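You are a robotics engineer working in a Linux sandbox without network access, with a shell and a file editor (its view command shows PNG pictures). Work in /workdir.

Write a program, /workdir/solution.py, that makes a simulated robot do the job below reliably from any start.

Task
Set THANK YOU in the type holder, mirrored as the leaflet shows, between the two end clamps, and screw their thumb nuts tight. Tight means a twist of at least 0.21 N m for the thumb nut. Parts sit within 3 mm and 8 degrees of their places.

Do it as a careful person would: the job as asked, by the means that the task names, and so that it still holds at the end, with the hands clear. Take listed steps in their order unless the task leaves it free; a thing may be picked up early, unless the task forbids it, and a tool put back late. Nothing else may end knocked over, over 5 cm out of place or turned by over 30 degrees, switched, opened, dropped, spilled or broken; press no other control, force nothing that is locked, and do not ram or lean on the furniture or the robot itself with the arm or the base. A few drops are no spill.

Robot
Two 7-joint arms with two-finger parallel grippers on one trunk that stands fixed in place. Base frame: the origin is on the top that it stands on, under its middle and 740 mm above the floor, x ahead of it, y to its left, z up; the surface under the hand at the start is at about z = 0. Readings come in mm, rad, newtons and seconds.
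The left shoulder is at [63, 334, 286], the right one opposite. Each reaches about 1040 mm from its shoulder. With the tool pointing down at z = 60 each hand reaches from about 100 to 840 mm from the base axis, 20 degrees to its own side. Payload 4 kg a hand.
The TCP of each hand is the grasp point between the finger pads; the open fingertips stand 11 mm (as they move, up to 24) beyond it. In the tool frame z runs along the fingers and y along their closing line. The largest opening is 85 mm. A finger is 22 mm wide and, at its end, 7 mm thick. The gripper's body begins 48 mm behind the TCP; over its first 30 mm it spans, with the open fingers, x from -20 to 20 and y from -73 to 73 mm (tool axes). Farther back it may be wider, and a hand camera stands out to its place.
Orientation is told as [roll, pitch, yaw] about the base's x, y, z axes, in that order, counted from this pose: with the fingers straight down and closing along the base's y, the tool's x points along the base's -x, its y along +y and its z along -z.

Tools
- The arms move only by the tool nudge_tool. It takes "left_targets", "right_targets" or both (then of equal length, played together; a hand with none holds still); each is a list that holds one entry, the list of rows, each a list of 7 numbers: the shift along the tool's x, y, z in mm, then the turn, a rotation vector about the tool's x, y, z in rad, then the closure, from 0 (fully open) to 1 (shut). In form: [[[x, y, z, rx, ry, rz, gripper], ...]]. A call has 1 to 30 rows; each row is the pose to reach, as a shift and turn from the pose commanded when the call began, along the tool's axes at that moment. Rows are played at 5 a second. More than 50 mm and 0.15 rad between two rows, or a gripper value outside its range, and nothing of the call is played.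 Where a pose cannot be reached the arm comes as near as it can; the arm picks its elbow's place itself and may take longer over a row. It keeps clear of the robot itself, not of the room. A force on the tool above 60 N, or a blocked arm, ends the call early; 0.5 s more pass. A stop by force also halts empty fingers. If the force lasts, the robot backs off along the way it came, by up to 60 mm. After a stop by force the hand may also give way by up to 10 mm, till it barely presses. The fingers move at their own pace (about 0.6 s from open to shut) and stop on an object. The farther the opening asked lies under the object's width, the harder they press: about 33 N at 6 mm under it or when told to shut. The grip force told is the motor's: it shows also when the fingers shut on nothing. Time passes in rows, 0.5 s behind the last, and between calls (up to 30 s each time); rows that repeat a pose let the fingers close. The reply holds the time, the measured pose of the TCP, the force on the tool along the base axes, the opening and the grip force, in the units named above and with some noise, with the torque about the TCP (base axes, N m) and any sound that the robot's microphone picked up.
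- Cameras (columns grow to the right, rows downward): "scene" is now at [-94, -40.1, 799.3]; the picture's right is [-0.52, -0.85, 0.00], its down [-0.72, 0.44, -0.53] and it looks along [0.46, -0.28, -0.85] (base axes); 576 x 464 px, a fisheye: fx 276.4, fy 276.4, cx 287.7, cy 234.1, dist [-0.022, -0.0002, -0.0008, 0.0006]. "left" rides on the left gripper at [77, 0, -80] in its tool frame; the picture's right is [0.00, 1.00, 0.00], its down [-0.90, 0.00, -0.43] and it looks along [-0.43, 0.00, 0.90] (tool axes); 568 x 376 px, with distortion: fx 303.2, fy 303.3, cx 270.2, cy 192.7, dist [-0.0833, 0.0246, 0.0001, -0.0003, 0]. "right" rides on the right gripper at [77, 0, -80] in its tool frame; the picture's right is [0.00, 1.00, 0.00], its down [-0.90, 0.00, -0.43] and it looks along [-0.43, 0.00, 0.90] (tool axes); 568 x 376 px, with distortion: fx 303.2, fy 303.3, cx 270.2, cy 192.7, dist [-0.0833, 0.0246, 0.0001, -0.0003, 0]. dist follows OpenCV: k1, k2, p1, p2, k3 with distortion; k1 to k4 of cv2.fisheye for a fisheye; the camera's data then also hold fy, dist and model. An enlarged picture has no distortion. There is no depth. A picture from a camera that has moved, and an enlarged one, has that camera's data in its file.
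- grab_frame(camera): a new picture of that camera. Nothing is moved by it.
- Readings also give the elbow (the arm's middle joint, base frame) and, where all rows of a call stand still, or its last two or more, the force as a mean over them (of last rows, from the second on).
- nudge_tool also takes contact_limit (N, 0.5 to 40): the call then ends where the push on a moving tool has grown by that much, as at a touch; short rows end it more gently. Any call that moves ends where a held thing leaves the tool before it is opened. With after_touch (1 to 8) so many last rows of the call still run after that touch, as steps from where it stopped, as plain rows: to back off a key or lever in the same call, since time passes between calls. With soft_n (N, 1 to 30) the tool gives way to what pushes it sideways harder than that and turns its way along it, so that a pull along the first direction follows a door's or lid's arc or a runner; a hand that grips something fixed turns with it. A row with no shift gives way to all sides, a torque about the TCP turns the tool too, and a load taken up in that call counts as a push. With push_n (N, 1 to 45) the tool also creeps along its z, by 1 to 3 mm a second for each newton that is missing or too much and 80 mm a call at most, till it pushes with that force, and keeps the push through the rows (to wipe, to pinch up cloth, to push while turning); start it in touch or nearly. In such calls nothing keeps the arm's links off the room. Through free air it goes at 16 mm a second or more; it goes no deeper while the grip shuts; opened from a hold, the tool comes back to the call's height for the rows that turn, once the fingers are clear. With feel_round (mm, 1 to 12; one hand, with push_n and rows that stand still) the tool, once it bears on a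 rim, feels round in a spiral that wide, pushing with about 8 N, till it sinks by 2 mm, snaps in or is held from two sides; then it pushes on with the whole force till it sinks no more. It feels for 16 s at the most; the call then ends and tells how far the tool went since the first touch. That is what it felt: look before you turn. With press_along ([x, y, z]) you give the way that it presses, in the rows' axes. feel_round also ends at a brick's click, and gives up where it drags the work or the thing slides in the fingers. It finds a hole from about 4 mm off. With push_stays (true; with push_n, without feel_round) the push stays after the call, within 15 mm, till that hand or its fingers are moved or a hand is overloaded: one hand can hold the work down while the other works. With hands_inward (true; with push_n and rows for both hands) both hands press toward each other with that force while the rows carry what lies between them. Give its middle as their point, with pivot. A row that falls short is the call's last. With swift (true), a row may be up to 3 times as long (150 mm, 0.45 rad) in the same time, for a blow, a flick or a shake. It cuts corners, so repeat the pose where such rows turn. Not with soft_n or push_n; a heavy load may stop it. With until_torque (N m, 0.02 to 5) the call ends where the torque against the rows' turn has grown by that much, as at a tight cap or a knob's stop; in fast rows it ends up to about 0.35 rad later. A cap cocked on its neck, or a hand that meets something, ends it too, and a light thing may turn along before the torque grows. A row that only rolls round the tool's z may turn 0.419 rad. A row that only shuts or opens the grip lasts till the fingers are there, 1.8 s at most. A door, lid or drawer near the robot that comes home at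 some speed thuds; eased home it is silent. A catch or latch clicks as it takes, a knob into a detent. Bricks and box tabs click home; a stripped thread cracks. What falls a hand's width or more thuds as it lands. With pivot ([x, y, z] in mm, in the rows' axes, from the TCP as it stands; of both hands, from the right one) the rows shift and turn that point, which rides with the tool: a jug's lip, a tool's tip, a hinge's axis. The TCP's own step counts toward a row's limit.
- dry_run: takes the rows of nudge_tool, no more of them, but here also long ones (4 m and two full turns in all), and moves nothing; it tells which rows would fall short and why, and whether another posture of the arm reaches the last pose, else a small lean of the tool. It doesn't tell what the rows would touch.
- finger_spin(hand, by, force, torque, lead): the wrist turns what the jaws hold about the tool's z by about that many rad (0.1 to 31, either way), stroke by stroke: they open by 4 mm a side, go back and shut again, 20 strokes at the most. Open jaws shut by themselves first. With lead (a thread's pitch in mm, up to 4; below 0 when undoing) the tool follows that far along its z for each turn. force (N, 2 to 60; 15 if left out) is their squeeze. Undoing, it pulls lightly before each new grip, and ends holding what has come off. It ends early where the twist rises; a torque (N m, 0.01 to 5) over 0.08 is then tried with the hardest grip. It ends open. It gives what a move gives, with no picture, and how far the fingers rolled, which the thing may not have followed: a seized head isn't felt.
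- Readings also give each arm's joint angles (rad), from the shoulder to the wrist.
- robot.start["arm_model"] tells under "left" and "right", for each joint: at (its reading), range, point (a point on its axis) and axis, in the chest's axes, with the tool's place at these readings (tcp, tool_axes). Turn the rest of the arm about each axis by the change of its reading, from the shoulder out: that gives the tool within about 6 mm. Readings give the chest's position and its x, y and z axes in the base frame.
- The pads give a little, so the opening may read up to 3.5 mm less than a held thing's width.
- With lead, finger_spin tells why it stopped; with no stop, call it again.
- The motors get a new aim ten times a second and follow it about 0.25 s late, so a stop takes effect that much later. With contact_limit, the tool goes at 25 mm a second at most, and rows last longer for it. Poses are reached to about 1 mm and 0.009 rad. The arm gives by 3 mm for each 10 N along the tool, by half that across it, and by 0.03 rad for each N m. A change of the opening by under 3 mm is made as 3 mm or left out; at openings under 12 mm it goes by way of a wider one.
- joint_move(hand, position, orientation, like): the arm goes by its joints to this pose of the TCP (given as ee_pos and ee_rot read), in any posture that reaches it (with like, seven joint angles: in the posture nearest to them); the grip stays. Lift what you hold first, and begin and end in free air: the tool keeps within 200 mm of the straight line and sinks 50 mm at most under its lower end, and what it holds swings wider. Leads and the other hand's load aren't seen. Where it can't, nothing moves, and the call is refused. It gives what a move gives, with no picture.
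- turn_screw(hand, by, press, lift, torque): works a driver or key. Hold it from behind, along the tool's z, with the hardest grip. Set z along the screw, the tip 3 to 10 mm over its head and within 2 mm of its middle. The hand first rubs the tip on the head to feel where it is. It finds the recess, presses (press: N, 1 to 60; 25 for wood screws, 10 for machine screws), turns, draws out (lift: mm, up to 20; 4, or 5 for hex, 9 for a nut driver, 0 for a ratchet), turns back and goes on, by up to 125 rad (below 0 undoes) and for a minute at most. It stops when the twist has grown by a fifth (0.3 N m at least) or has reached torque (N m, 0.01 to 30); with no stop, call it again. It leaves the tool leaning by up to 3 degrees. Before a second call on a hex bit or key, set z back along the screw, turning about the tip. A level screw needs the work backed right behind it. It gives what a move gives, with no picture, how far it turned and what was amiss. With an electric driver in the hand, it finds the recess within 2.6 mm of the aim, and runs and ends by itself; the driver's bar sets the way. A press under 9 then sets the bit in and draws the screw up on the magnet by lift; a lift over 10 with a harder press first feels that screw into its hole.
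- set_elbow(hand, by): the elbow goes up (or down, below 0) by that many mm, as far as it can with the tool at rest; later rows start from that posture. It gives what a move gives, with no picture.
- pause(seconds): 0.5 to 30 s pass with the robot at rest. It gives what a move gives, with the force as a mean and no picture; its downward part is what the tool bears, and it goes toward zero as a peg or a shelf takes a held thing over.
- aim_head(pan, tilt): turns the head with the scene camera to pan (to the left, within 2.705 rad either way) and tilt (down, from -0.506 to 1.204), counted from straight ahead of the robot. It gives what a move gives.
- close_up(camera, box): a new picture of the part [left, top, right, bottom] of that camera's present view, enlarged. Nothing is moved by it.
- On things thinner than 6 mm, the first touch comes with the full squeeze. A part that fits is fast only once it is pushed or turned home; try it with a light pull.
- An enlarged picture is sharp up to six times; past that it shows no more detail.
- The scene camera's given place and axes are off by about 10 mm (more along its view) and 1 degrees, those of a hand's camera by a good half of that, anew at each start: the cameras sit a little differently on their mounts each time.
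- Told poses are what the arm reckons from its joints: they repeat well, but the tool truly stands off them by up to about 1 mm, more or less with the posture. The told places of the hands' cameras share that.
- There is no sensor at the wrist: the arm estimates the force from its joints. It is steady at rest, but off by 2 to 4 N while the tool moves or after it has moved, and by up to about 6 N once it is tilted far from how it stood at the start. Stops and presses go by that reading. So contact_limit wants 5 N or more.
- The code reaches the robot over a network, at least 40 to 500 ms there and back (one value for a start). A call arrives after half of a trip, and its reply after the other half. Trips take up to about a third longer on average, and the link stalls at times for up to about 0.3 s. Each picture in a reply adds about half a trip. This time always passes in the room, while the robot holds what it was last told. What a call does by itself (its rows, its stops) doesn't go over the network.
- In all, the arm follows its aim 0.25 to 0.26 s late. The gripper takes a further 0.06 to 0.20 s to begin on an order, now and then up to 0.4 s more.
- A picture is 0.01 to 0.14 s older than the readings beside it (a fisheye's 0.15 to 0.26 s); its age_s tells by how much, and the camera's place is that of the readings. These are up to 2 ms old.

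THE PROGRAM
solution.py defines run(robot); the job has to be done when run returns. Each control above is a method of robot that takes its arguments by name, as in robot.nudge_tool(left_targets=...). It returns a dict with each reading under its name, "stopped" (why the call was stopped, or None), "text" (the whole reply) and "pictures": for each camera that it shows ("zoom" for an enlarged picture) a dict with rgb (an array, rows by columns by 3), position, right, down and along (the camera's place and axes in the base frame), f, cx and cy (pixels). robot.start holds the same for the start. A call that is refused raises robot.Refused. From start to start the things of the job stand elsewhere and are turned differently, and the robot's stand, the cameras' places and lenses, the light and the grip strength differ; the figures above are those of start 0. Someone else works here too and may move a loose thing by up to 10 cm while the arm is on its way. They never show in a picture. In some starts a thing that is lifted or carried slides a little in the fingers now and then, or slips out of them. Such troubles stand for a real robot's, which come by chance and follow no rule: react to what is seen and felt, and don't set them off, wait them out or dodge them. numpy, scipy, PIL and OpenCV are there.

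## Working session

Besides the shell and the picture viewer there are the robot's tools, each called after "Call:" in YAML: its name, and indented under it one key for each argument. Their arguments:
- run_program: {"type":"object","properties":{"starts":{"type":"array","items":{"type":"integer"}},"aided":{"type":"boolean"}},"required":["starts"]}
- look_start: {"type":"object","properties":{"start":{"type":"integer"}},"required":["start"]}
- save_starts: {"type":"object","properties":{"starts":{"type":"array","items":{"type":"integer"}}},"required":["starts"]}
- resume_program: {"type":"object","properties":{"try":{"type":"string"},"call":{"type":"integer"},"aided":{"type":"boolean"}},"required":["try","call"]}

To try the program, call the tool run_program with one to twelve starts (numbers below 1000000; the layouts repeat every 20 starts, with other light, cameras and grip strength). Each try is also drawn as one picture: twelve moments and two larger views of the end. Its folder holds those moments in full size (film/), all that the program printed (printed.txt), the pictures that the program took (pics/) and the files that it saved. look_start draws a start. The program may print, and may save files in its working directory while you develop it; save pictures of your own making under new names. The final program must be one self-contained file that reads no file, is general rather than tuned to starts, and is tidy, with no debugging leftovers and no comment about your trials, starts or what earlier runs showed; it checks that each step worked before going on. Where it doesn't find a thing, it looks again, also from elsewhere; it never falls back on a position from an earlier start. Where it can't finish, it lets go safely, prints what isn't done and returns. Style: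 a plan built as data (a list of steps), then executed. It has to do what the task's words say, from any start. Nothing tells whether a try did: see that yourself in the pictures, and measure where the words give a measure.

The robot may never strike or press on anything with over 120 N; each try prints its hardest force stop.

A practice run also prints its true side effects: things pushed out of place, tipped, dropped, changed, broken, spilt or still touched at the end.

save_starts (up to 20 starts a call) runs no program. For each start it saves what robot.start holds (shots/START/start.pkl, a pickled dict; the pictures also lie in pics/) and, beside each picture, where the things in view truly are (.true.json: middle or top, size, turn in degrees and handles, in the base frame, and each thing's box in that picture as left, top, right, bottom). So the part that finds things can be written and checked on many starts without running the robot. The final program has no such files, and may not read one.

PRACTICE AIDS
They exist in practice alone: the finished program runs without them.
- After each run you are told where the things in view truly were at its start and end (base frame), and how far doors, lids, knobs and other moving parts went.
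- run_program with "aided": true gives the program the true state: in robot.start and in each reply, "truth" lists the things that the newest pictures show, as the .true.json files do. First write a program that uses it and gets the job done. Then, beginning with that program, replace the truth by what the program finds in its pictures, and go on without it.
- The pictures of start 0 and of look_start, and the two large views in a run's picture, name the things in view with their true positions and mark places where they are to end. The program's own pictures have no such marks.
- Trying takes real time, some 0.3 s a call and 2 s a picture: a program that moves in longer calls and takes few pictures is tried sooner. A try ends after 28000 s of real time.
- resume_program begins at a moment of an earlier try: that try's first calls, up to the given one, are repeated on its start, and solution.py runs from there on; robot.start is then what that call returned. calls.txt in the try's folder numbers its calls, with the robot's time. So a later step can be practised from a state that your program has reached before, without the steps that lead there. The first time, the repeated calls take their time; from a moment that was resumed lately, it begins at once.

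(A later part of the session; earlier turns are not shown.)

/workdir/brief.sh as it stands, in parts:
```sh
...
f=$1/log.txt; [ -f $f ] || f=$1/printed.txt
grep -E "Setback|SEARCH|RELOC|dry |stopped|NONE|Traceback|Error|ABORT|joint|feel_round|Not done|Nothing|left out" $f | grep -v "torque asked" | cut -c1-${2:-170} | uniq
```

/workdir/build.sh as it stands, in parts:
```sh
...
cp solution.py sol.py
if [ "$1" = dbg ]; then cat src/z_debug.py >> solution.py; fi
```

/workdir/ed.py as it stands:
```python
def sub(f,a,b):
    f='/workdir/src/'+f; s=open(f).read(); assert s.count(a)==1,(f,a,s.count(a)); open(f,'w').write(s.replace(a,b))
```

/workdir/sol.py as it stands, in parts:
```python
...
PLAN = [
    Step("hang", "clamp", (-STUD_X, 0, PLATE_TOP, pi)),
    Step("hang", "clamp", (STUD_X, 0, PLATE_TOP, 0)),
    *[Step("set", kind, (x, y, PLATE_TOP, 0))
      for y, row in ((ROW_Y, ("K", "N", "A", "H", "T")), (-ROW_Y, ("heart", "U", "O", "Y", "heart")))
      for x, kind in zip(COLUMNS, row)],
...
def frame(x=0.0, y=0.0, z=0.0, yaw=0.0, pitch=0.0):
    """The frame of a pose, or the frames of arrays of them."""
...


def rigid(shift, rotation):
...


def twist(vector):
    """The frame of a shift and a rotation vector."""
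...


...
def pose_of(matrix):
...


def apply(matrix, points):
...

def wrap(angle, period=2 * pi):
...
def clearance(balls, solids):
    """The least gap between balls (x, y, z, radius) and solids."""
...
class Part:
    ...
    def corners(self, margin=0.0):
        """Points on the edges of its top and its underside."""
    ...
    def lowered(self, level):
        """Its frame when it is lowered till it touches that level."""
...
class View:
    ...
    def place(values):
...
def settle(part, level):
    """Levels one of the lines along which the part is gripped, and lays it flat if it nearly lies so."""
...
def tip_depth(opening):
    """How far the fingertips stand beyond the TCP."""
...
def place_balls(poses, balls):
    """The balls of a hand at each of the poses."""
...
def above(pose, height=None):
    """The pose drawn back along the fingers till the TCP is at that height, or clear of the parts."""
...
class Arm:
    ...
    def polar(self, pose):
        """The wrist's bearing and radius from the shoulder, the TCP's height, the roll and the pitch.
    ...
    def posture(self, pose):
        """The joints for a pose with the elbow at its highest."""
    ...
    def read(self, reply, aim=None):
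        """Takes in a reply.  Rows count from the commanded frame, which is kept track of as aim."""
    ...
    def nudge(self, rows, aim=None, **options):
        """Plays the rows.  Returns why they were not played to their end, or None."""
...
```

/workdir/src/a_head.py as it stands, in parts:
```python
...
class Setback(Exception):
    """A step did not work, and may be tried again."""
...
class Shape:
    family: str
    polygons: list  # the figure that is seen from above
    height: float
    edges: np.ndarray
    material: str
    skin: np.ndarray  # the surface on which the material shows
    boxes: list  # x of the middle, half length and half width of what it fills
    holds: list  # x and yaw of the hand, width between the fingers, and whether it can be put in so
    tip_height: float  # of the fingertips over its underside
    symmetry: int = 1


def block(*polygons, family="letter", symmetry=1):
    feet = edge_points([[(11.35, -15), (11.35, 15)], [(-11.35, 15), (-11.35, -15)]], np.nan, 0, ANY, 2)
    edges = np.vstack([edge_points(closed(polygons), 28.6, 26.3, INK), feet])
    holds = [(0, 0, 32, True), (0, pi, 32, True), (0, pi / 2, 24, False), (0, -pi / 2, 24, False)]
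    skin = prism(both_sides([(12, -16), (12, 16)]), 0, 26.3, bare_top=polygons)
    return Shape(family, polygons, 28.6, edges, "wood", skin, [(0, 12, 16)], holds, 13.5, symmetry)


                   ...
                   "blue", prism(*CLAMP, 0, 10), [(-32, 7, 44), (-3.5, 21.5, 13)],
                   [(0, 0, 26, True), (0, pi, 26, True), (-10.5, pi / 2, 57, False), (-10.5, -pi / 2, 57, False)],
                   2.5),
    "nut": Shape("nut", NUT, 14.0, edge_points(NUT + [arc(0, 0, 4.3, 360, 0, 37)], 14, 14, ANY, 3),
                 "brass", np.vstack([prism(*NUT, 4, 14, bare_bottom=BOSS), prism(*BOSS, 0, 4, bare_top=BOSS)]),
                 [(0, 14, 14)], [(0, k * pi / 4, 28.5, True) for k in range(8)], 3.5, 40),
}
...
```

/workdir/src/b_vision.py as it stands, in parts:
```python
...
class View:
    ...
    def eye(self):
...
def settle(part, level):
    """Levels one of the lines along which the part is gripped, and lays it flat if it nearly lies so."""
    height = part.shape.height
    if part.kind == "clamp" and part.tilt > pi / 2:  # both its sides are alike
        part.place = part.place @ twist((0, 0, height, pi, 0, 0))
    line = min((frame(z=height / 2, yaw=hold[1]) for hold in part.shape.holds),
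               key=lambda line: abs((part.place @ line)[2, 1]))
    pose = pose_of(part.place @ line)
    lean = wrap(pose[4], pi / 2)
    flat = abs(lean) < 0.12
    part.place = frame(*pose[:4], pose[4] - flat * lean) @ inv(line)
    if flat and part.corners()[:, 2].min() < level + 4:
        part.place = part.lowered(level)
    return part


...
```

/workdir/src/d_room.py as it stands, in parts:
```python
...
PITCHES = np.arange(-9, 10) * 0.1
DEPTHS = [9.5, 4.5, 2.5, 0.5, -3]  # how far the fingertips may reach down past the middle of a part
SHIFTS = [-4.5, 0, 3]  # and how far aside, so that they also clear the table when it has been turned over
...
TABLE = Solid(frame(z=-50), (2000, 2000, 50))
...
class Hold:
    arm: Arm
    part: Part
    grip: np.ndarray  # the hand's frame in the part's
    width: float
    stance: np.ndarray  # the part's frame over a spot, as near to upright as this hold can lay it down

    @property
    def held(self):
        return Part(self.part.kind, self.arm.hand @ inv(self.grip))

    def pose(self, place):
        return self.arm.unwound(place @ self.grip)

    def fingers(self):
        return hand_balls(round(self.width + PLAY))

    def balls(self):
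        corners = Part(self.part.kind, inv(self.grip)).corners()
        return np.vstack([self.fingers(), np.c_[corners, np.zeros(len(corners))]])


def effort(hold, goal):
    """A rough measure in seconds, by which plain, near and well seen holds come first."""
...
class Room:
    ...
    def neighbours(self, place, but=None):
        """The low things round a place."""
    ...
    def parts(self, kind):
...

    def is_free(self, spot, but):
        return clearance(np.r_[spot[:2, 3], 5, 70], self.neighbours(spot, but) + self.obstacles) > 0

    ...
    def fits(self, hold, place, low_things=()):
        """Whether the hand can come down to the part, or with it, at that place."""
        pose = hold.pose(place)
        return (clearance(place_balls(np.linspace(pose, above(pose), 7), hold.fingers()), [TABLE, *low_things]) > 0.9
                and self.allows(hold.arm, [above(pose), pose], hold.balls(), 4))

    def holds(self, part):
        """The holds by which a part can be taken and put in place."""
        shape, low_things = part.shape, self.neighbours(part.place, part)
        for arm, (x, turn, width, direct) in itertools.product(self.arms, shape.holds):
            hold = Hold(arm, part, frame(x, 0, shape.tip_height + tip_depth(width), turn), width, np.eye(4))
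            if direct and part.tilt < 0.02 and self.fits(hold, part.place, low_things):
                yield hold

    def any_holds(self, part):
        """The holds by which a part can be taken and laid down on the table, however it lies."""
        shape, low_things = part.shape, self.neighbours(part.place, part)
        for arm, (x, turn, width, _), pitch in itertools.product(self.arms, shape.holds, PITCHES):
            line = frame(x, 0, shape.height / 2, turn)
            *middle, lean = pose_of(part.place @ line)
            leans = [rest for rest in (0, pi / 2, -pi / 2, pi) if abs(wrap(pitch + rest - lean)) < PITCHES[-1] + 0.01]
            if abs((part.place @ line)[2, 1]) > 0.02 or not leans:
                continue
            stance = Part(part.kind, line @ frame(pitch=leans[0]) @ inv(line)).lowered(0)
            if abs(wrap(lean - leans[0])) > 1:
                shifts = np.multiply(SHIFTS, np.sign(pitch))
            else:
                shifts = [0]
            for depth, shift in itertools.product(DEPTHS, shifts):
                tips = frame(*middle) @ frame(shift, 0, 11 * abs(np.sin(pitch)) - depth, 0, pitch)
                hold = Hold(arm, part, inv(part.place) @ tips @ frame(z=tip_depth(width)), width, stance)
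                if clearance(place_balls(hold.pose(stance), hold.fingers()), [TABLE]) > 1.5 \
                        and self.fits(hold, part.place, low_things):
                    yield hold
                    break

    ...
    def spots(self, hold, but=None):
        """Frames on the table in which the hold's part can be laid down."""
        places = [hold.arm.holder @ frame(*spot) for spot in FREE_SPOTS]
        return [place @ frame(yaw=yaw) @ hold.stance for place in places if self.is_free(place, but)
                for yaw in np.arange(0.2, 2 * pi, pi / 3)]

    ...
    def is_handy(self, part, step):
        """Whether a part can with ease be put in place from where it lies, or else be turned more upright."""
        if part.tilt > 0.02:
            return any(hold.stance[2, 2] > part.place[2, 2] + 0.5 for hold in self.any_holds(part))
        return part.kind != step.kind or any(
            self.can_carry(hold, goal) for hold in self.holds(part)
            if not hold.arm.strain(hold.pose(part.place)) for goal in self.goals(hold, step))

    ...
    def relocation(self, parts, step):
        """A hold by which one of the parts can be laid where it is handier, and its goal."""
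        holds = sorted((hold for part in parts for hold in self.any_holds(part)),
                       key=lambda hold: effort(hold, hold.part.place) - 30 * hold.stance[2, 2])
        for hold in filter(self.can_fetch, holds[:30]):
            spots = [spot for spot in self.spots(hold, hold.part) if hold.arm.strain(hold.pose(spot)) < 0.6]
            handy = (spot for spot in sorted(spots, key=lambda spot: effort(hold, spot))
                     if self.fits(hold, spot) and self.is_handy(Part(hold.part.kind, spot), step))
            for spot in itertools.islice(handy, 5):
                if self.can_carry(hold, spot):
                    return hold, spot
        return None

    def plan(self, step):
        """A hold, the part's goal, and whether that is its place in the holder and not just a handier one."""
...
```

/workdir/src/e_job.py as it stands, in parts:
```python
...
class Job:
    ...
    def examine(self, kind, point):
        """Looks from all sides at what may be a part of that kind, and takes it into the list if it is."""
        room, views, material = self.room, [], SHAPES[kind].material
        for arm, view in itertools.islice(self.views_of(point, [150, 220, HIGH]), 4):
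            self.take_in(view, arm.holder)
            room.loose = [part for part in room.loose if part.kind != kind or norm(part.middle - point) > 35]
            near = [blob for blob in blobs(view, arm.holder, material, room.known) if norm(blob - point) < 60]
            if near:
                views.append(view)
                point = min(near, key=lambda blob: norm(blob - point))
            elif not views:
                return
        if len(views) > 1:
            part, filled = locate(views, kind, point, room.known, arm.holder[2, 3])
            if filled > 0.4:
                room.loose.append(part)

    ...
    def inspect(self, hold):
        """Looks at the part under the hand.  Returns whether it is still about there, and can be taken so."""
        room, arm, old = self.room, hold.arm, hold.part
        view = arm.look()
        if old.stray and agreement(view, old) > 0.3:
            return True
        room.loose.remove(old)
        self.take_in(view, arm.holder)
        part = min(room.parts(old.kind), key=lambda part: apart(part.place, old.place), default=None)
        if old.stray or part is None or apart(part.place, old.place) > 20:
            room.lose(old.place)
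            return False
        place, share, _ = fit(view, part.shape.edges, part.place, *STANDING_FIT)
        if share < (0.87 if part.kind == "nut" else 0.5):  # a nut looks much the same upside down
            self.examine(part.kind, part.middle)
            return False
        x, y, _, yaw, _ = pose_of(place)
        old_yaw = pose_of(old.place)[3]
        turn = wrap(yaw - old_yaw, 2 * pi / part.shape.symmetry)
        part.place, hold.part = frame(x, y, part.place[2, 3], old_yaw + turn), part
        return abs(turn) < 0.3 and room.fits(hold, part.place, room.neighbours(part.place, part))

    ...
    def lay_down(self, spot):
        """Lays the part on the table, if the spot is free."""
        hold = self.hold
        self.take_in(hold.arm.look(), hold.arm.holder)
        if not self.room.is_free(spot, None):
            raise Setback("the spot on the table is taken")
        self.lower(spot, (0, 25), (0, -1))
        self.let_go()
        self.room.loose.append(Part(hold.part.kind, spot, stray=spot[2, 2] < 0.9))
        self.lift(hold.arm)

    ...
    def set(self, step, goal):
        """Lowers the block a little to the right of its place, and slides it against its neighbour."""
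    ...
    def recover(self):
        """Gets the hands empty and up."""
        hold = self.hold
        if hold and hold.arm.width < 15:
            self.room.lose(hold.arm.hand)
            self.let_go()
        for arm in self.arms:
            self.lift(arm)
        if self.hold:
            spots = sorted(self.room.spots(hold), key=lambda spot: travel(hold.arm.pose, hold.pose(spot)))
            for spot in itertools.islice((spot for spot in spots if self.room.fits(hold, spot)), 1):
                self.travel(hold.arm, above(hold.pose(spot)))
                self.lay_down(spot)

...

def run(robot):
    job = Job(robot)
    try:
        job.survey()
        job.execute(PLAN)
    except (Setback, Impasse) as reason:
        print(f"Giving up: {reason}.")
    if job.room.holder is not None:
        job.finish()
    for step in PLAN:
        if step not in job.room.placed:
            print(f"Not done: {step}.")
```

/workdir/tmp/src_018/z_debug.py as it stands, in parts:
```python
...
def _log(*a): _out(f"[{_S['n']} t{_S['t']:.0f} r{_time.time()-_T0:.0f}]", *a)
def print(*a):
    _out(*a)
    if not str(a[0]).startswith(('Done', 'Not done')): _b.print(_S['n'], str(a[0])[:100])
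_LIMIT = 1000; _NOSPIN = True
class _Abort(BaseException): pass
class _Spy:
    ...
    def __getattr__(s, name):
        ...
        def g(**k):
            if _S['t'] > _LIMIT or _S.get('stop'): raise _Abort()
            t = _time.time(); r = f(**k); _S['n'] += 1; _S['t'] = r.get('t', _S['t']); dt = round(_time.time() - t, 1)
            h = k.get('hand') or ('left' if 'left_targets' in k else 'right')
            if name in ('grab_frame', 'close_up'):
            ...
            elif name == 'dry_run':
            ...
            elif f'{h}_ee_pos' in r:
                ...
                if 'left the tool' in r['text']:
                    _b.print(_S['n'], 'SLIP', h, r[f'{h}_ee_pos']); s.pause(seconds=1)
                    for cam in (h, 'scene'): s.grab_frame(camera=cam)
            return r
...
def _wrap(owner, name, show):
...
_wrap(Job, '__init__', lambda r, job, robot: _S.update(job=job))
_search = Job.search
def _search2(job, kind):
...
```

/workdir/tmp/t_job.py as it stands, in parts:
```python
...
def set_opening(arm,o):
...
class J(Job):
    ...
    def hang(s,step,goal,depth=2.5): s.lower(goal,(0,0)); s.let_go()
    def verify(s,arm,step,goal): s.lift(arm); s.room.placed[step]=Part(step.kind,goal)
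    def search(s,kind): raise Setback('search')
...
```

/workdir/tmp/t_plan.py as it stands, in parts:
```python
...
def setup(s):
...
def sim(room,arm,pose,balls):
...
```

```bash
cd /workdir && export OMP_NUM_THREADS=1 && python3 - <<'EOF'
from ed import sub
sub('d_room.py','hold.fingers()), [TABLE, *low_things]) > 0.9','hold.fingers()), low_things) > 0.9')
sub('d_room.py','''        """The holds by which a part can be taken and put in place."""
        shape, low_things = part.shape, self.neighbours(part.place, part)
''','''        """The holds by which a part can be taken and put in place.  A stray block has yet to be read."""
        shape, low_things = part.shape, self.neighbours(part.place, part)
        if part.tilt > 0.02 or part.stray and shape.material == "wood":
            return
''')
sub('d_room.py','if direct and part.tilt < 0.02 and self.fits','if direct and self.fits')
sub('d_room.py','''            if abs(wrap(lean - leans[0])) > 1:
                shifts = np.multiply(SHIFTS, np.sign(pitch))
            else:
                shifts = [0]
            for depth, shift in itertools.product(DEPTHS, shifts):
                tips = frame(*middle) @ frame(shift, 0, 11 * abs(np.sin(pitch)) - depth, 0, pitch)
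                hold = Hold(arm, part, inv(part.place) @ tips @ frame(z=tip_depth(width)), width, stance)
                if clearance(place_balls(hold.pose(stance), hold.fingers()), [TABLE]) > 1.5 \\
                        and self.fits(hold, part.place, low_things):
''','''            for depth, shift in itertools.product(DEPTHS, SHIFTS if abs(wrap(lean - leans[0])) > 1 else [0]):
                tips = frame(*middle) @ frame(shift * np.sign(pitch), 0, 11 * abs(np.sin(pitch)) - depth, 0, pitch)
                hold = Hold(arm, part, inv(part.place) @ tips @ frame(z=tip_depth(width)), width, stance)
                on_table = place_balls([hold.pose(part.lowered(0)), hold.pose(stance)], hold.fingers())
                if clearance(on_table, [TABLE]) > 1.5 and self.fits(hold, part.place, low_things):
''')
sub('d_room.py','''            handy = (spot for spot in sorted(spots, key=lambda spot: effort(hold, spot))
                     if self.fits(hold, spot) and self.is_handy(Part(hold.part.kind, spot), step))''',
'''            handy = (spot for spot in sorted(spots, key=lambda spot: effort(hold, spot)) if self.fits(hold, spot)
                     and (hold.rights or self.is_handy(Part(hold.part.kind, spot), step)))''')
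sub('d_room.py','any(hold.stance[2, 2] > part.place[2, 2] + 0.5 for hold in self.any_holds(part))','any(hold.rights for hold in self.any_holds(part))')
sub('d_room.py','''    def pose(self, place):
        return self.arm''','''    @property
    def rights(self):
        return self.stance[2, 2] > self.part.place[2, 2] + 0.01

    def pose(self, place):
        return self.arm''')
sub('d_room.py','- 30 * hold.stance[2, 2])','- 30 * hold.rights)')
sub('e_job.py','''            room.loose = [part for part in room.loose if part.kind != kind or norm(part.middle - point) > 35]
''','''            room.loose = [part for part in room.loose if part.kind != kind or norm(part.middle - point) > 35
                          or not (part.stray or kind == "nut")]
''')
sub('e_job.py','''        if share < (0.87 if part.kind == "nut" else 0.5):  # a nut looks much the same upside down
            self.examine(part.kind, part.middle)
            return False
        x, y, _, yaw, _ = pose_of(place)
''','''        if part.kind == "nut" and share < 0.87:  # a nut looks much the same upside down
            self.examine(part.kind, part.middle)
            return False
        x, y, _, yaw, _ = pose_of(place if share > 0.5 else part.place)
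''')
EOF
./build.sh
cat > tmp/t_right.py <<'EOF'
"""planner only: tipped parts at random places -> number of moves"""
import sys; sys.path.insert(0,'/workdir/tmp')
from t_plan import *
g=np.random.default_rng(int(sys.argv[1]))
for s in map(int,sys.argv[2:]):
  for trial in range(3):
    arms,room=setup(s)
    for a in arms: a.pose=np.r_[a.pose[:2],330,a.polar(a.pose)[0]+pi,0]; a.joints=a.posture(a.pose)
    step=PLAN[g.choice([2,3,4,5,6,12,12])]
    old=room.parts(step.kind)
    if not old: continue
    room.loose=[p for p in room.loose if p.kind!=step.kind]
    while True:
        xy=old[0].place[:2,3]+(room.holder[:2,3]-old[0].place[:2,3])*g.uniform(0,1)+g.normal(0,30,2)
        R=[(pi/2,0,0),(0,pi/2,0),(pi,0,0)][g.integers(3)]
        p=Part(step.kind,frame(*xy,0,g.uniform(0,7))@twist((0,0,0,*R)),stray=True); p.place=p.lowered(0); p=settle(p,0)
        if clearance(np.c_[p.corners(),np.zeros(18)],room.neighbours(p.place)+room.obstacles)>0: break
    room.loose.append(p); out=[]; t0=time.time(); first=f'{step.kind} {np.round(apply(inv(room.holder),p.middle))} tilt {p.tilt:.1f}'
    for k in range(6):
        pl=room.plan(step)
        if pl is None: out.append('NONE'); break
        hold,goal,final=pl; pick,put=hold.pose(hold.part.place),hold.pose(goal)
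        out.append(f'{hold.arm.name[0]}:{hold.part.kind}:{pick[4]:.1f}>{put[4]:.1f}'+('F' if final else ''))
        a=sim(room,hold.arm,above(pick),hold.balls()); b=a and sim(room,hold.arm,above(put),hold.balls())
        if not b: out.append('STUCK'); continue
        hold.part.place=goal; hold.part.stray=goal[2,2]<0.9
        if final: break
    print(s,first,*out,f'cpu {time.time()-t0:.0f}',flush=True)
EOF
(timeout 500 python3 tmp/t_right.py 1 0 1 2 3 4 5 6 7 8 9 > tmp/o1 2>&1 & timeout 500 python3 tmp/t_right.py 2 10 11 12 13 14 16 17 18 19 > tmp/o2 2>&1; wait); cat tmp/o1 tmp/o2
```

```text
0 H [ 32. -78.  12.] tilt 1.6 l:H:0.8>-0.8 l:H:-0.0>-0.0F cpu 2
0 A [ 98. 103.  12.] tilt 1.6 r:A:-0.7>0.9 r:A:-0.0>-0.0F cpu 2
0 T [-22. 124.  12.] tilt 1.6 l:N:-0.0>-0.0 NONE cpu 4
1 nut [-307.  103.    7.] tilt 3.1 l:nut:-0.7>0.9 l:nut:-0.7>0.9 l:nut:-0.0>-0.0F cpu 7
1 nut [-326.  137.   14.] tilt 1.6 l:nut:-0.7>0.9 l:nut:-0.0>-0.0F cpu 3
1 nut [-346.   67.   14.] tilt 1.6 l:nut:0.0>0.0 r:nut:-0.7>0.9 r:nut:-0.0>-0.0F cpu 4
2 nut [-269.    3.    7.] tilt 3.1 l:nut:-0.7>0.9 r:nut:-0.7>0.9 r:nut:-0.0>-0.0F cpu 6
2 nut [-233.   -2.    7.] tilt 3.1 l:nut:-0.7>0.9 r:nut:-0.7>0.9 r:nut:-0.0>-0.0F cpu 7
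2 A [101. -97.  12.] tilt 1.6 r:A:-0.7>0.9 r:A:-0.0>-0.0F cpu 2
3 N [ -70. -130.   14.] tilt 3.1 l:N:-0.7>0.9 l:N:-0.7>0.9 l:N:-0.0>-0.0F cpu 4
3 nut [-232.   86.    7.] tilt 3.1 l:nut:-0.7>0.9 l:nut:-0.7>0.9 l:nut:-0.0>-0.0F cpu 8
3 N [ -62. -122.   16.] tilt 1.6 r:N:-0.0>-0.0 l:N:-0.9>0.7 r:N:-0.0>-0.0F cpu 8
4 nut [-347.  135.   14.] tilt 1.6 l:nut:-0.0>-0.0 l:nut:-0.7>0.9 r:nut:-0.0>-0.0F cpu 3
4 nut [-278.  174.   14.] tilt 1.6 r:nut:0.8>-0.8 l:nut:-0.0>-0.0F cpu 2
4 H [ 8. 87. 12.] tilt 1.6 l:H:0.7>-0.9 l:H:-0.0>-0.0F cpu 2
5 A [188.  86.  14.] tilt 3.1 r:A:-0.7>0.9 l:A:-0.7>0.9 l:A:-0.0>-0.0F cpu 5
5 nut [ -49. -117.   14.] tilt 1.6 l:nut:-0.9>0.7 l:nut:-0.0>-0.0F cpu 2
5 K [207. -18.  16.] tilt 1.6 r:K:-0.0>0.0 l:K:-0.7>0.9 l:K:-0.0>-0.0F cpu 7
6 K [  67. -223.   14.] tilt 3.1 r:K:-0.7>0.9 r:K:-0.7>0.9 r:K:-0.0>-0.0F cpu 4
6 nut [-283.  118.    7.] tilt 3.1 l:nut:-0.7>0.9 r:nut:-0.7>0.9 r:nut:-0.0>-0.0F cpu 8
6 nut [-176.   48.   14.] tilt 1.6 r:nut:0.8>-0.8 l:nut:-0.0>-0.0F cpu 1
7 K [-59.  78.  12.] tilt 1.6 l:K:-0.7>0.9 l:K:-0.0>-0.0F cpu 1
7 A [225. -32.  16.] tilt 1.6 l:A:-0.7>0.9 l:A:-0.0>-0.0F cpu 2
7 H [-12. -81.  16.] tilt 1.6 l:H:-0.7>0.9 l:H:-0.0>-0.0F cpu 1
8 N [-119. -125.   12.] tilt 1.6 l:N:-0.7>0.9 r:N:-0.0>-0.0F cpu 2
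8 nut [-251.   62.    7.] tilt 3.1 l:nut:-0.7>0.9 r:nut:-0.7>0.9 r:nut:-0.0>-0.0F cpu 7
8 N [ -56. -108.   14.] tilt 3.1 r:N:-0.7>0.9 r:N:0.6>0.6 l:N:-0.7>0.9 r:N:-0.0>-0.0F cpu 24
9 T [ -16. -134.   12.] tilt 1.6 l:T:0.0>-0.0 l:T:-0.7>0.9 l:T:0.3>0.3 l:T:-0.0>-0.0F cpu 10
9 A [188. -42.  16.] tilt 1.6 r:A:0.0>-0.0 l:A:0.9>-0.7 l:A:-0.0>-0.0 l:A:-0.0>-0.0F cpu 5
9 A [180.  90.  12.] tilt 1.6 r:A:0.1>0.1 r:A:-0.7>0.9 r:A:-0.0>-0.0F cpu 6
10 nut [-264.  -17.   14.] tilt 1.6 l:heart:-0.0>-0.0 l:nut:0.0>0.0 r:nut:-0.7>0.9 l:nut:-0.0>-0.0F cpu 10
10 nut [-187.   15.    7.] tilt 3.1 l:nut:-0.7>0.9 r:nut:-0.0>-0.0 r:nut:-0.7>0.9 r:nut:-0.0>-0.0F cpu 11
10 T [158. -88.  12.] tilt 1.6 r:T:-0.7>0.9 r:T:-0.0>-0.0F cpu 1
11 nut [28. 79. 14.] tilt 1.6 r:nut:0.3>0.3 l:nut:-0.7>0.9 l:nut:0.3>0.3 l:nut:-0.0>-0.0F cpu 7
11 H [-202.   44.   16.] tilt 1.6 l:H:-0.7>0.9 l:H:-0.0>-0.0F cpu 2
11 T [  5. -85.  12.] tilt 1.6 r:T:-0.7>0.9 r:T:-0.0>-0.0F cpu 1
12 N [-161.  149.   16.] tilt 1.6 l:N:-0.0>-0.0 l:N:0.7>-0.9 l:N:-0.0>-0.0F cpu 5
12 A [ 42. -96.  12.] tilt 1.6 r:A:0.7>-0.9 r:A:-0.0>-0.0F cpu 4
12 N [-167.   54.   12.] tilt 1.6 r:N:0.7>-0.9 r:N:-0.0>-0.0F cpu 1
13 K [135. -88.  12.] tilt 1.6 r:T:-0.0>-0.0 r:K:-0.7>0.9 r:K:-0.0>-0.0F cpu 3
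13 nut [-193.  -10.    7.] tilt 3.1 l:nut:-0.7>0.9 l:nut:0.0>0.0 l:nut:-0.7>0.9 l:nut:-0.0>-0.0F cpu 10
13 A [273. -79.  14.] tilt 3.1 r:A:0.7>-0.9 r:A:0.7>-0.9 r:A:-0.0>-0.0F cpu 4
14 H [ 44. -74.  14.] tilt 3.1 r:H:-0.8>0.8 r:H:-0.7>0.9 r:H:-0.0>-0.0F cpu 3
14 nut [-188.  105.   14.] tilt 1.6 l:nut:-0.7>0.9 l:nut:-0.0>-0.0F cpu 1
14 N [ -87. -157.   14.] tilt 3.1 l:N:0.7>-0.9 r:N:-0.9>0.7 r:N:-0.0>-0.0F cpu 8
16 K [ 120. -110.   16.] tilt 1.6 l:K:-0.2>-0.2 r:K:-0.7>0.9 r:K:-0.0>-0.0F cpu 15
16 nut [-153.   28.    7.] tilt 3.1 l:nut:-0.7>0.9 r:nut:-0.7>0.9 r:nut:-0.0>-0.0F cpu 14
16 A [ 323. -131.   16.] tilt 1.6 r:A:-0.7>0.9 r:A:-0.0>-0.0F cpu 1
17 H [ 1. 91. 14.] tilt 3.1 l:H:0.7>-0.9 r:H:0.7>-0.9 l:H:-0.0>-0.0F cpu 13
17 nut [-221.   66.    7.] tilt 3.1 l:nut:-0.7>0.9 r:nut:-0.7>0.9 r:nut:-0.0>-0.0F cpu 5
17 K [137.  70.  16.] tilt 1.6 r:K:-0.7>0.9 r:K:-0.0>-0.0F cpu 1
18 nut [-290.  160.   14.] tilt 1.6 r:nut:-0.7>0.9 r:nut:-0.0>-0.0F cpu 3
18 N [-143.  -61.   14.] tilt 3.1 l:N:-0.7>0.9 r:N:-0.7>0.9 r:N:-0.0>-0.0F cpu 6
18 nut [-185.  175.   14.] tilt 1.6 NONE cpu 1
19 A [  79. -106.   16.] tilt 1.6 l:A:0.7>-0.9 l:A:-0.0>-0.0F cpu 1
19 nut [-210.  -30.   14.] tilt 1.6 l:nut:-0.7>0.9 l:nut:-0.0>-0.0F cpu 2
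19 nut [-171.  -54.   14.] tilt 1.6 l:nut:-0.0>0.0 r:nut:-0.7>0.9 r:nut:-0.0>-0.0F cpu 4
```

```bash
cd /workdir && export OMP_NUM_THREADS=1 && python3 - <<'EOF'
from ed import sub
sub('a_head.py','''    holds: list  # x and yaw of the hand, width between the fingers, and whether it can be put in so
    tip_height: float  # of the fingertips over its underside
''','''    grasps: list  # a frame with y along the closing line, the width there, and whether it can be put in so
    depth: float  # how far the fingertips reach down past its middle when it is put in
''')
sub('a_head.py','''def block(*polygons''','''def grasps(height, *lines):
    """Both ways of gripping along each level line (x, yaw, width, direct), and from top to underside."""
    frames = [(frame(x, 0, height / 2, yaw), width, direct) for x, yaw, width, direct in lines]
    frames.append((twist((0, 0, height / 2, pi / 2, 0, 0)), height, False))
    return [(line @ frame(yaw=yaw), width, direct) for line, width, direct in frames for yaw in (0, pi)]


def block(*polygons''')
sub('a_head.py','''    holds = [(0, 0, 32, True), (0, pi, 32, True), (0, pi / 2, 24, False), (0, -pi / 2, 24, False)]
''','')
sub('a_head.py','''[(0, 12, 16)], holds, 13.5, symmetry)''','''[(0, 12, 16)],
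                 grasps(28.6, (0, 0, 32, True), (0, pi / 2, 24, False)), 0.8, symmetry)''')
sub('a_head.py','''                   [(0, 0, 26, True), (0, pi, 26, True), (-10.5, pi / 2, 57, False), (-10.5, -pi / 2, 57, False)],
                   2.5),''','''                   grasps(10, (0, 0, 26, True), (-10.5, pi / 2, 57, False)), 2.5),''')
sub('a_head.py','[(0, k * pi / 4, 28.5, True) for k in range(8)], 3.5, 40)','grasps(14, *[(0, k * pi / 4, 28.5, True) for k in range(4)]), 3.5, 40)')
sub('b_vision.py','''    height = part.shape.height
    if part.kind == "clamp" and part.tilt > pi / 2:  # both its sides are alike
        part.place = part.place @ twist((0, 0, height, pi, 0, 0))
    line = min((frame(z=height / 2, yaw=hold[1]) for hold in part.shape.holds),
               key=lambda line: abs((part.place @ line)[2, 1]))
''','''    if part.kind == "clamp" and part.tilt > pi / 2:  # both its sides are alike
        part.place = part.place @ twist((0, 0, part.shape.height, pi, 0, 0))
    line = min((line for line, _, _ in part.shape.grasps), key=lambda line: abs((part.place @ line)[2, 1]))
''')
sub('d_room.py','''        for arm, (x, turn, width, direct) in itertools.product(self.arms, shape.holds):
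            hold = Hold(arm, part, frame(x, 0, shape.tip_height + tip_depth(width), turn), width, np.eye(4))''',
'''        for arm, (line, width, direct) in itertools.product(self.arms, shape.grasps):
            hold = Hold(arm, part, line @ frame(z=tip_depth(width) - shape.depth), width, np.eye(4))''')
sub('d_room.py','''        shape, low_things = part.shape, self.neighbours(part.place, part)
        for arm, (x, turn, width, _), pitch in itertools.product(self.arms, shape.holds, PITCHES):
            line = frame(x, 0, shape.height / 2, turn)
            *middle, lean = pose_of(part.place @ line)
            leans = [rest for rest in (0, pi / 2, -pi / 2, pi) if abs(wrap(pitch + rest - lean)) < PITCHES[-1] + 0.01]
            if abs((part.place @ line)[2, 1]) > 0.02 or not leans:
                continue
            stance = Part(part.kind, line @ frame(pitch=leans[0]) @ inv(line)).lowered(0)
            for depth, shift in itertools.product(DEPTHS, SHIFTS if abs(wrap(lean - leans[0])) > 1 else [0]):
''','''        low_things = self.neighbours(part.place, part)
        level = [(line, width) for line, width, _ in part.shape.grasps if abs((part.place @ line)[2, 1]) < 0.02]
        for arm, (line, width), pitch in itertools.product(self.arms, level, PITCHES):
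            *middle, lean = pose_of(part.place @ line)
            turns = [turn for turn in wrap(np.arange(4) * pi / 2 - lean) if abs(pitch + turn) < PITCHES[-1] + 0.01]
            turn = max(turns, key=lambda turn: (frame(pitch=lean + turn) @ inv(line))[2, 2] - abs(turn) / 10)
            stance = Part(part.kind, frame(pitch=lean + turn) @ inv(line)).lowered(0)
            for depth, shift in itertools.product(DEPTHS, SHIFTS if abs(turn) > 1 else [0]):
''')
sub('e_job.py','if hold and hold.arm.width < 15:','if hold and hold.arm.width < 6:')
s=open('src/z_debug.py').read()
s=s.replace('_LIMIT = 1000; _NOSPIN = True','_LIMIT = 1300; _NOSPIN = True; _DROP = 0.6')
i=s.index('_search = Job.search'); j=s.index('def run(robot):')
s=s[:i]+'''_wrap(globals(), 'locate', lambda r, views, kind, point, *a: f"{kind} {len(views)} views seed {point} -> {r[0].middle} z-axis {r[0].place[:3,2]} x-axis {r[0].place[:3,0]} filled {r[1]:.2f} truth {_near(r[0].middle)}")
_wrap(globals(), 'blobs', lambda r, *a: f"{len(r)} {np.round(r[:5,:2]).tolist()}")
def _near(p):
    T = _S['pics'][-1][3]; T = T['things'] if isinstance(T, dict) else T
    if not T: return None
    t = min(T, key=lambda t: norm(np.array(t['centre']) - p)); return t['name'], t['centre'], t['yaw'], t.get('tilt')
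_search = Job.search
def _search2(job, kind, count):
    _log('SEARCH', kind, count)
    return _search(job, kind, count)
Job.search = _search2
_examine = Job.examine
def _examine2(job, kind, point):
    _log('EXAMINE', kind, point); _S['exams'] = _S.get('exams', 0) + 1
    if _S['exams'] > 16: raise _Abort()
    return _examine(job, kind, point)
Job.examine = _examine2
if _NOSPIN:
    _sighting = Job.sighting
    Arm.spin = lambda arm: True
    Job.sighting = lambda job, view, kind, goal: _sighting(job, view, kind, goal @ frame(z=7.5 * (kind == 'nut')))
if _DROP:
    PLAN = PLAN[:5] + PLAN[-2:]
    _follow = Job.follow
    def _follow2(job, arm, path):
        if 'dice' not in _S: _S['dice'] = np.random.default_rng(int(abs(job.robot.start['left_ee_pos'][0]) * 10)); _S['dropped'] = set()
        key = len(job.room.placed)
        if job.hold and job.hold.arm is arm and key not in _S['dropped'] and len(path) > 2:
            _S['dropped'].add(key)
            if _S['dice'].random() < _DROP:
                k = int(_S['dice'].integers(max(2, len(path) // 2), len(path) + 1)); c = max(0, k - 5)
                if c: _follow(job, arm, path[:c])
                rows = arm.rows(path[c:k])
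                for row in rows[-3:]: row[6] = 0.4
                arm.nudge(rows); arm.set_opening(0)
                _b.print(_S['n'], 'TESTDROP', job.hold.part.kind, apply(inv(job.room.holder), arm.pose[:3]).round()); _log('TESTDROP')
                raise Setback('test')
        return _follow(job, arm, path)
    Job.follow = _follow2
'''+s[j:]
s=s.replace("if not str(a[0]).startswith(('Done', 'Not done'))","if not str(a[0]).startswith(('Done', 'Not done', 'Setback: test'))")
s=s.replace("""; s.pause(seconds=1)
                    for cam in (h, 'scene'): s.grab_frame(camera=cam)""","")
open('src/z_debug.py','w').write(s)
sub('../brief.sh','Setback|SEARCH|','Setback|SEARCH|EXAMINE|locate|TESTDROP|Giving|')
EOF
./build.sh; sed -i 's/def verify(s,arm,step,goal): s.lift(arm); s.room.placed\[step\]=Part(step.kind,goal)/&\n    def examine(s,*a): print("   examine")/; s/def search(s,kind): raise Setback(.search.)/def search(s,kind,n): pass/; s/if room.parts(step.kind) and not j.carry_out(step): print(.FAILED.,step,\(.*\)); break/try: room.parts(step.kind) and j.carry_out(step)\n        except Impasse: print("FAILED",step,\1); break/' tmp/t_job.py; (timeout 500 python3 tmp/t_right.py 1 0 1 > tmp/o1 2>&1 & timeout 500 python3 tmp/t_job.py 0 16 19 > tmp/o2 2>&1; wait); cat tmp/o1 tmp/o2
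```

```text
0 H [ 32. -78.  12.] tilt 1.6 l:H:0.8>-0.8 l:H:-0.0>-0.0F cpu 2
0 A [ 98. 103.  12.] tilt 1.6 r:A:-0.7>0.9 r:A:-0.0>-0.0F cpu 2
0 T [-22. 124.  12.] tilt 1.6 l:N:-0.0>-0.0 NONE cpu 6
1 nut [-307.  103.    7.] tilt 3.1 l:nut:-0.7>0.9 l:nut:-0.7>0.9 l:nut:-0.0>-0.0F cpu 7
1 nut [-326.  137.   14.] tilt 1.6 l:nut:-0.7>0.9 l:nut:-0.0>-0.0F cpu 3
1 nut [-346.   67.   14.] tilt 1.6 l:nut:0.0>0.0 r:nut:-0.7>0.9 r:nut:-0.0>-0.0F cpu 8
START 16 rests [16, 82]
    Setback: the spot on the table is taken.
    Setback: the spot on the table is taken.
    Setback: the spot on the table is taken.
    Setback: the spot on the table is taken.
    Setback: the spot on the table is taken.
    Setback: the spot on the table is taken.
    Setback: the spot on the table is taken.
    Setback: the spot on the table is taken.
    Setback: the spot on the table is taken.
    Setback: the spot on the table is taken.
    Setback: the spot on the table is taken.
    Setback: the spot on the table is taken.
FAILED hang the clamp at x 100, y 0 []
  views [6, 6] t 101 cpu 9 end z [450, 330]
START 19 rests [56, 83]
  views [6, 6] t 486 cpu 45 end z [330, 330]
```

```bash
cd /workdir && export OMP_NUM_THREADS=1 && python3 - <<'EOF'
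from ed import sub
sub('d_room.py','''Part(part.kind, frame(pitch=lean + turn) @ inv(line)).lowered(0)''','''Part(part.kind, frame(pitch=lean + turn) @ rigid((0, 0, 0), line[:3, :3].T)).lowered(0)''')
sub('d_room.py','''    def is_free(self, spot, but):
        return clearance(np.r_[spot[:2, 3], 5, 70],''','''    def is_free(self, spot, radius, but=None):
        return clearance(np.r_[spot[:2, 3], 5, radius],''')
sub('d_room.py','self.is_free(place, but)','self.is_free(place, 70, but)')
sub('e_job.py','self.room.is_free(spot, None)','self.room.is_free(spot, 62)')
EOF
./build.sh dbg; timeout 500 python3 tmp/t_job.py 0 16
```

```text
START 16 rests [16, 82]
  views [6, 6] t 432 cpu 29 end z [450, 330]
```

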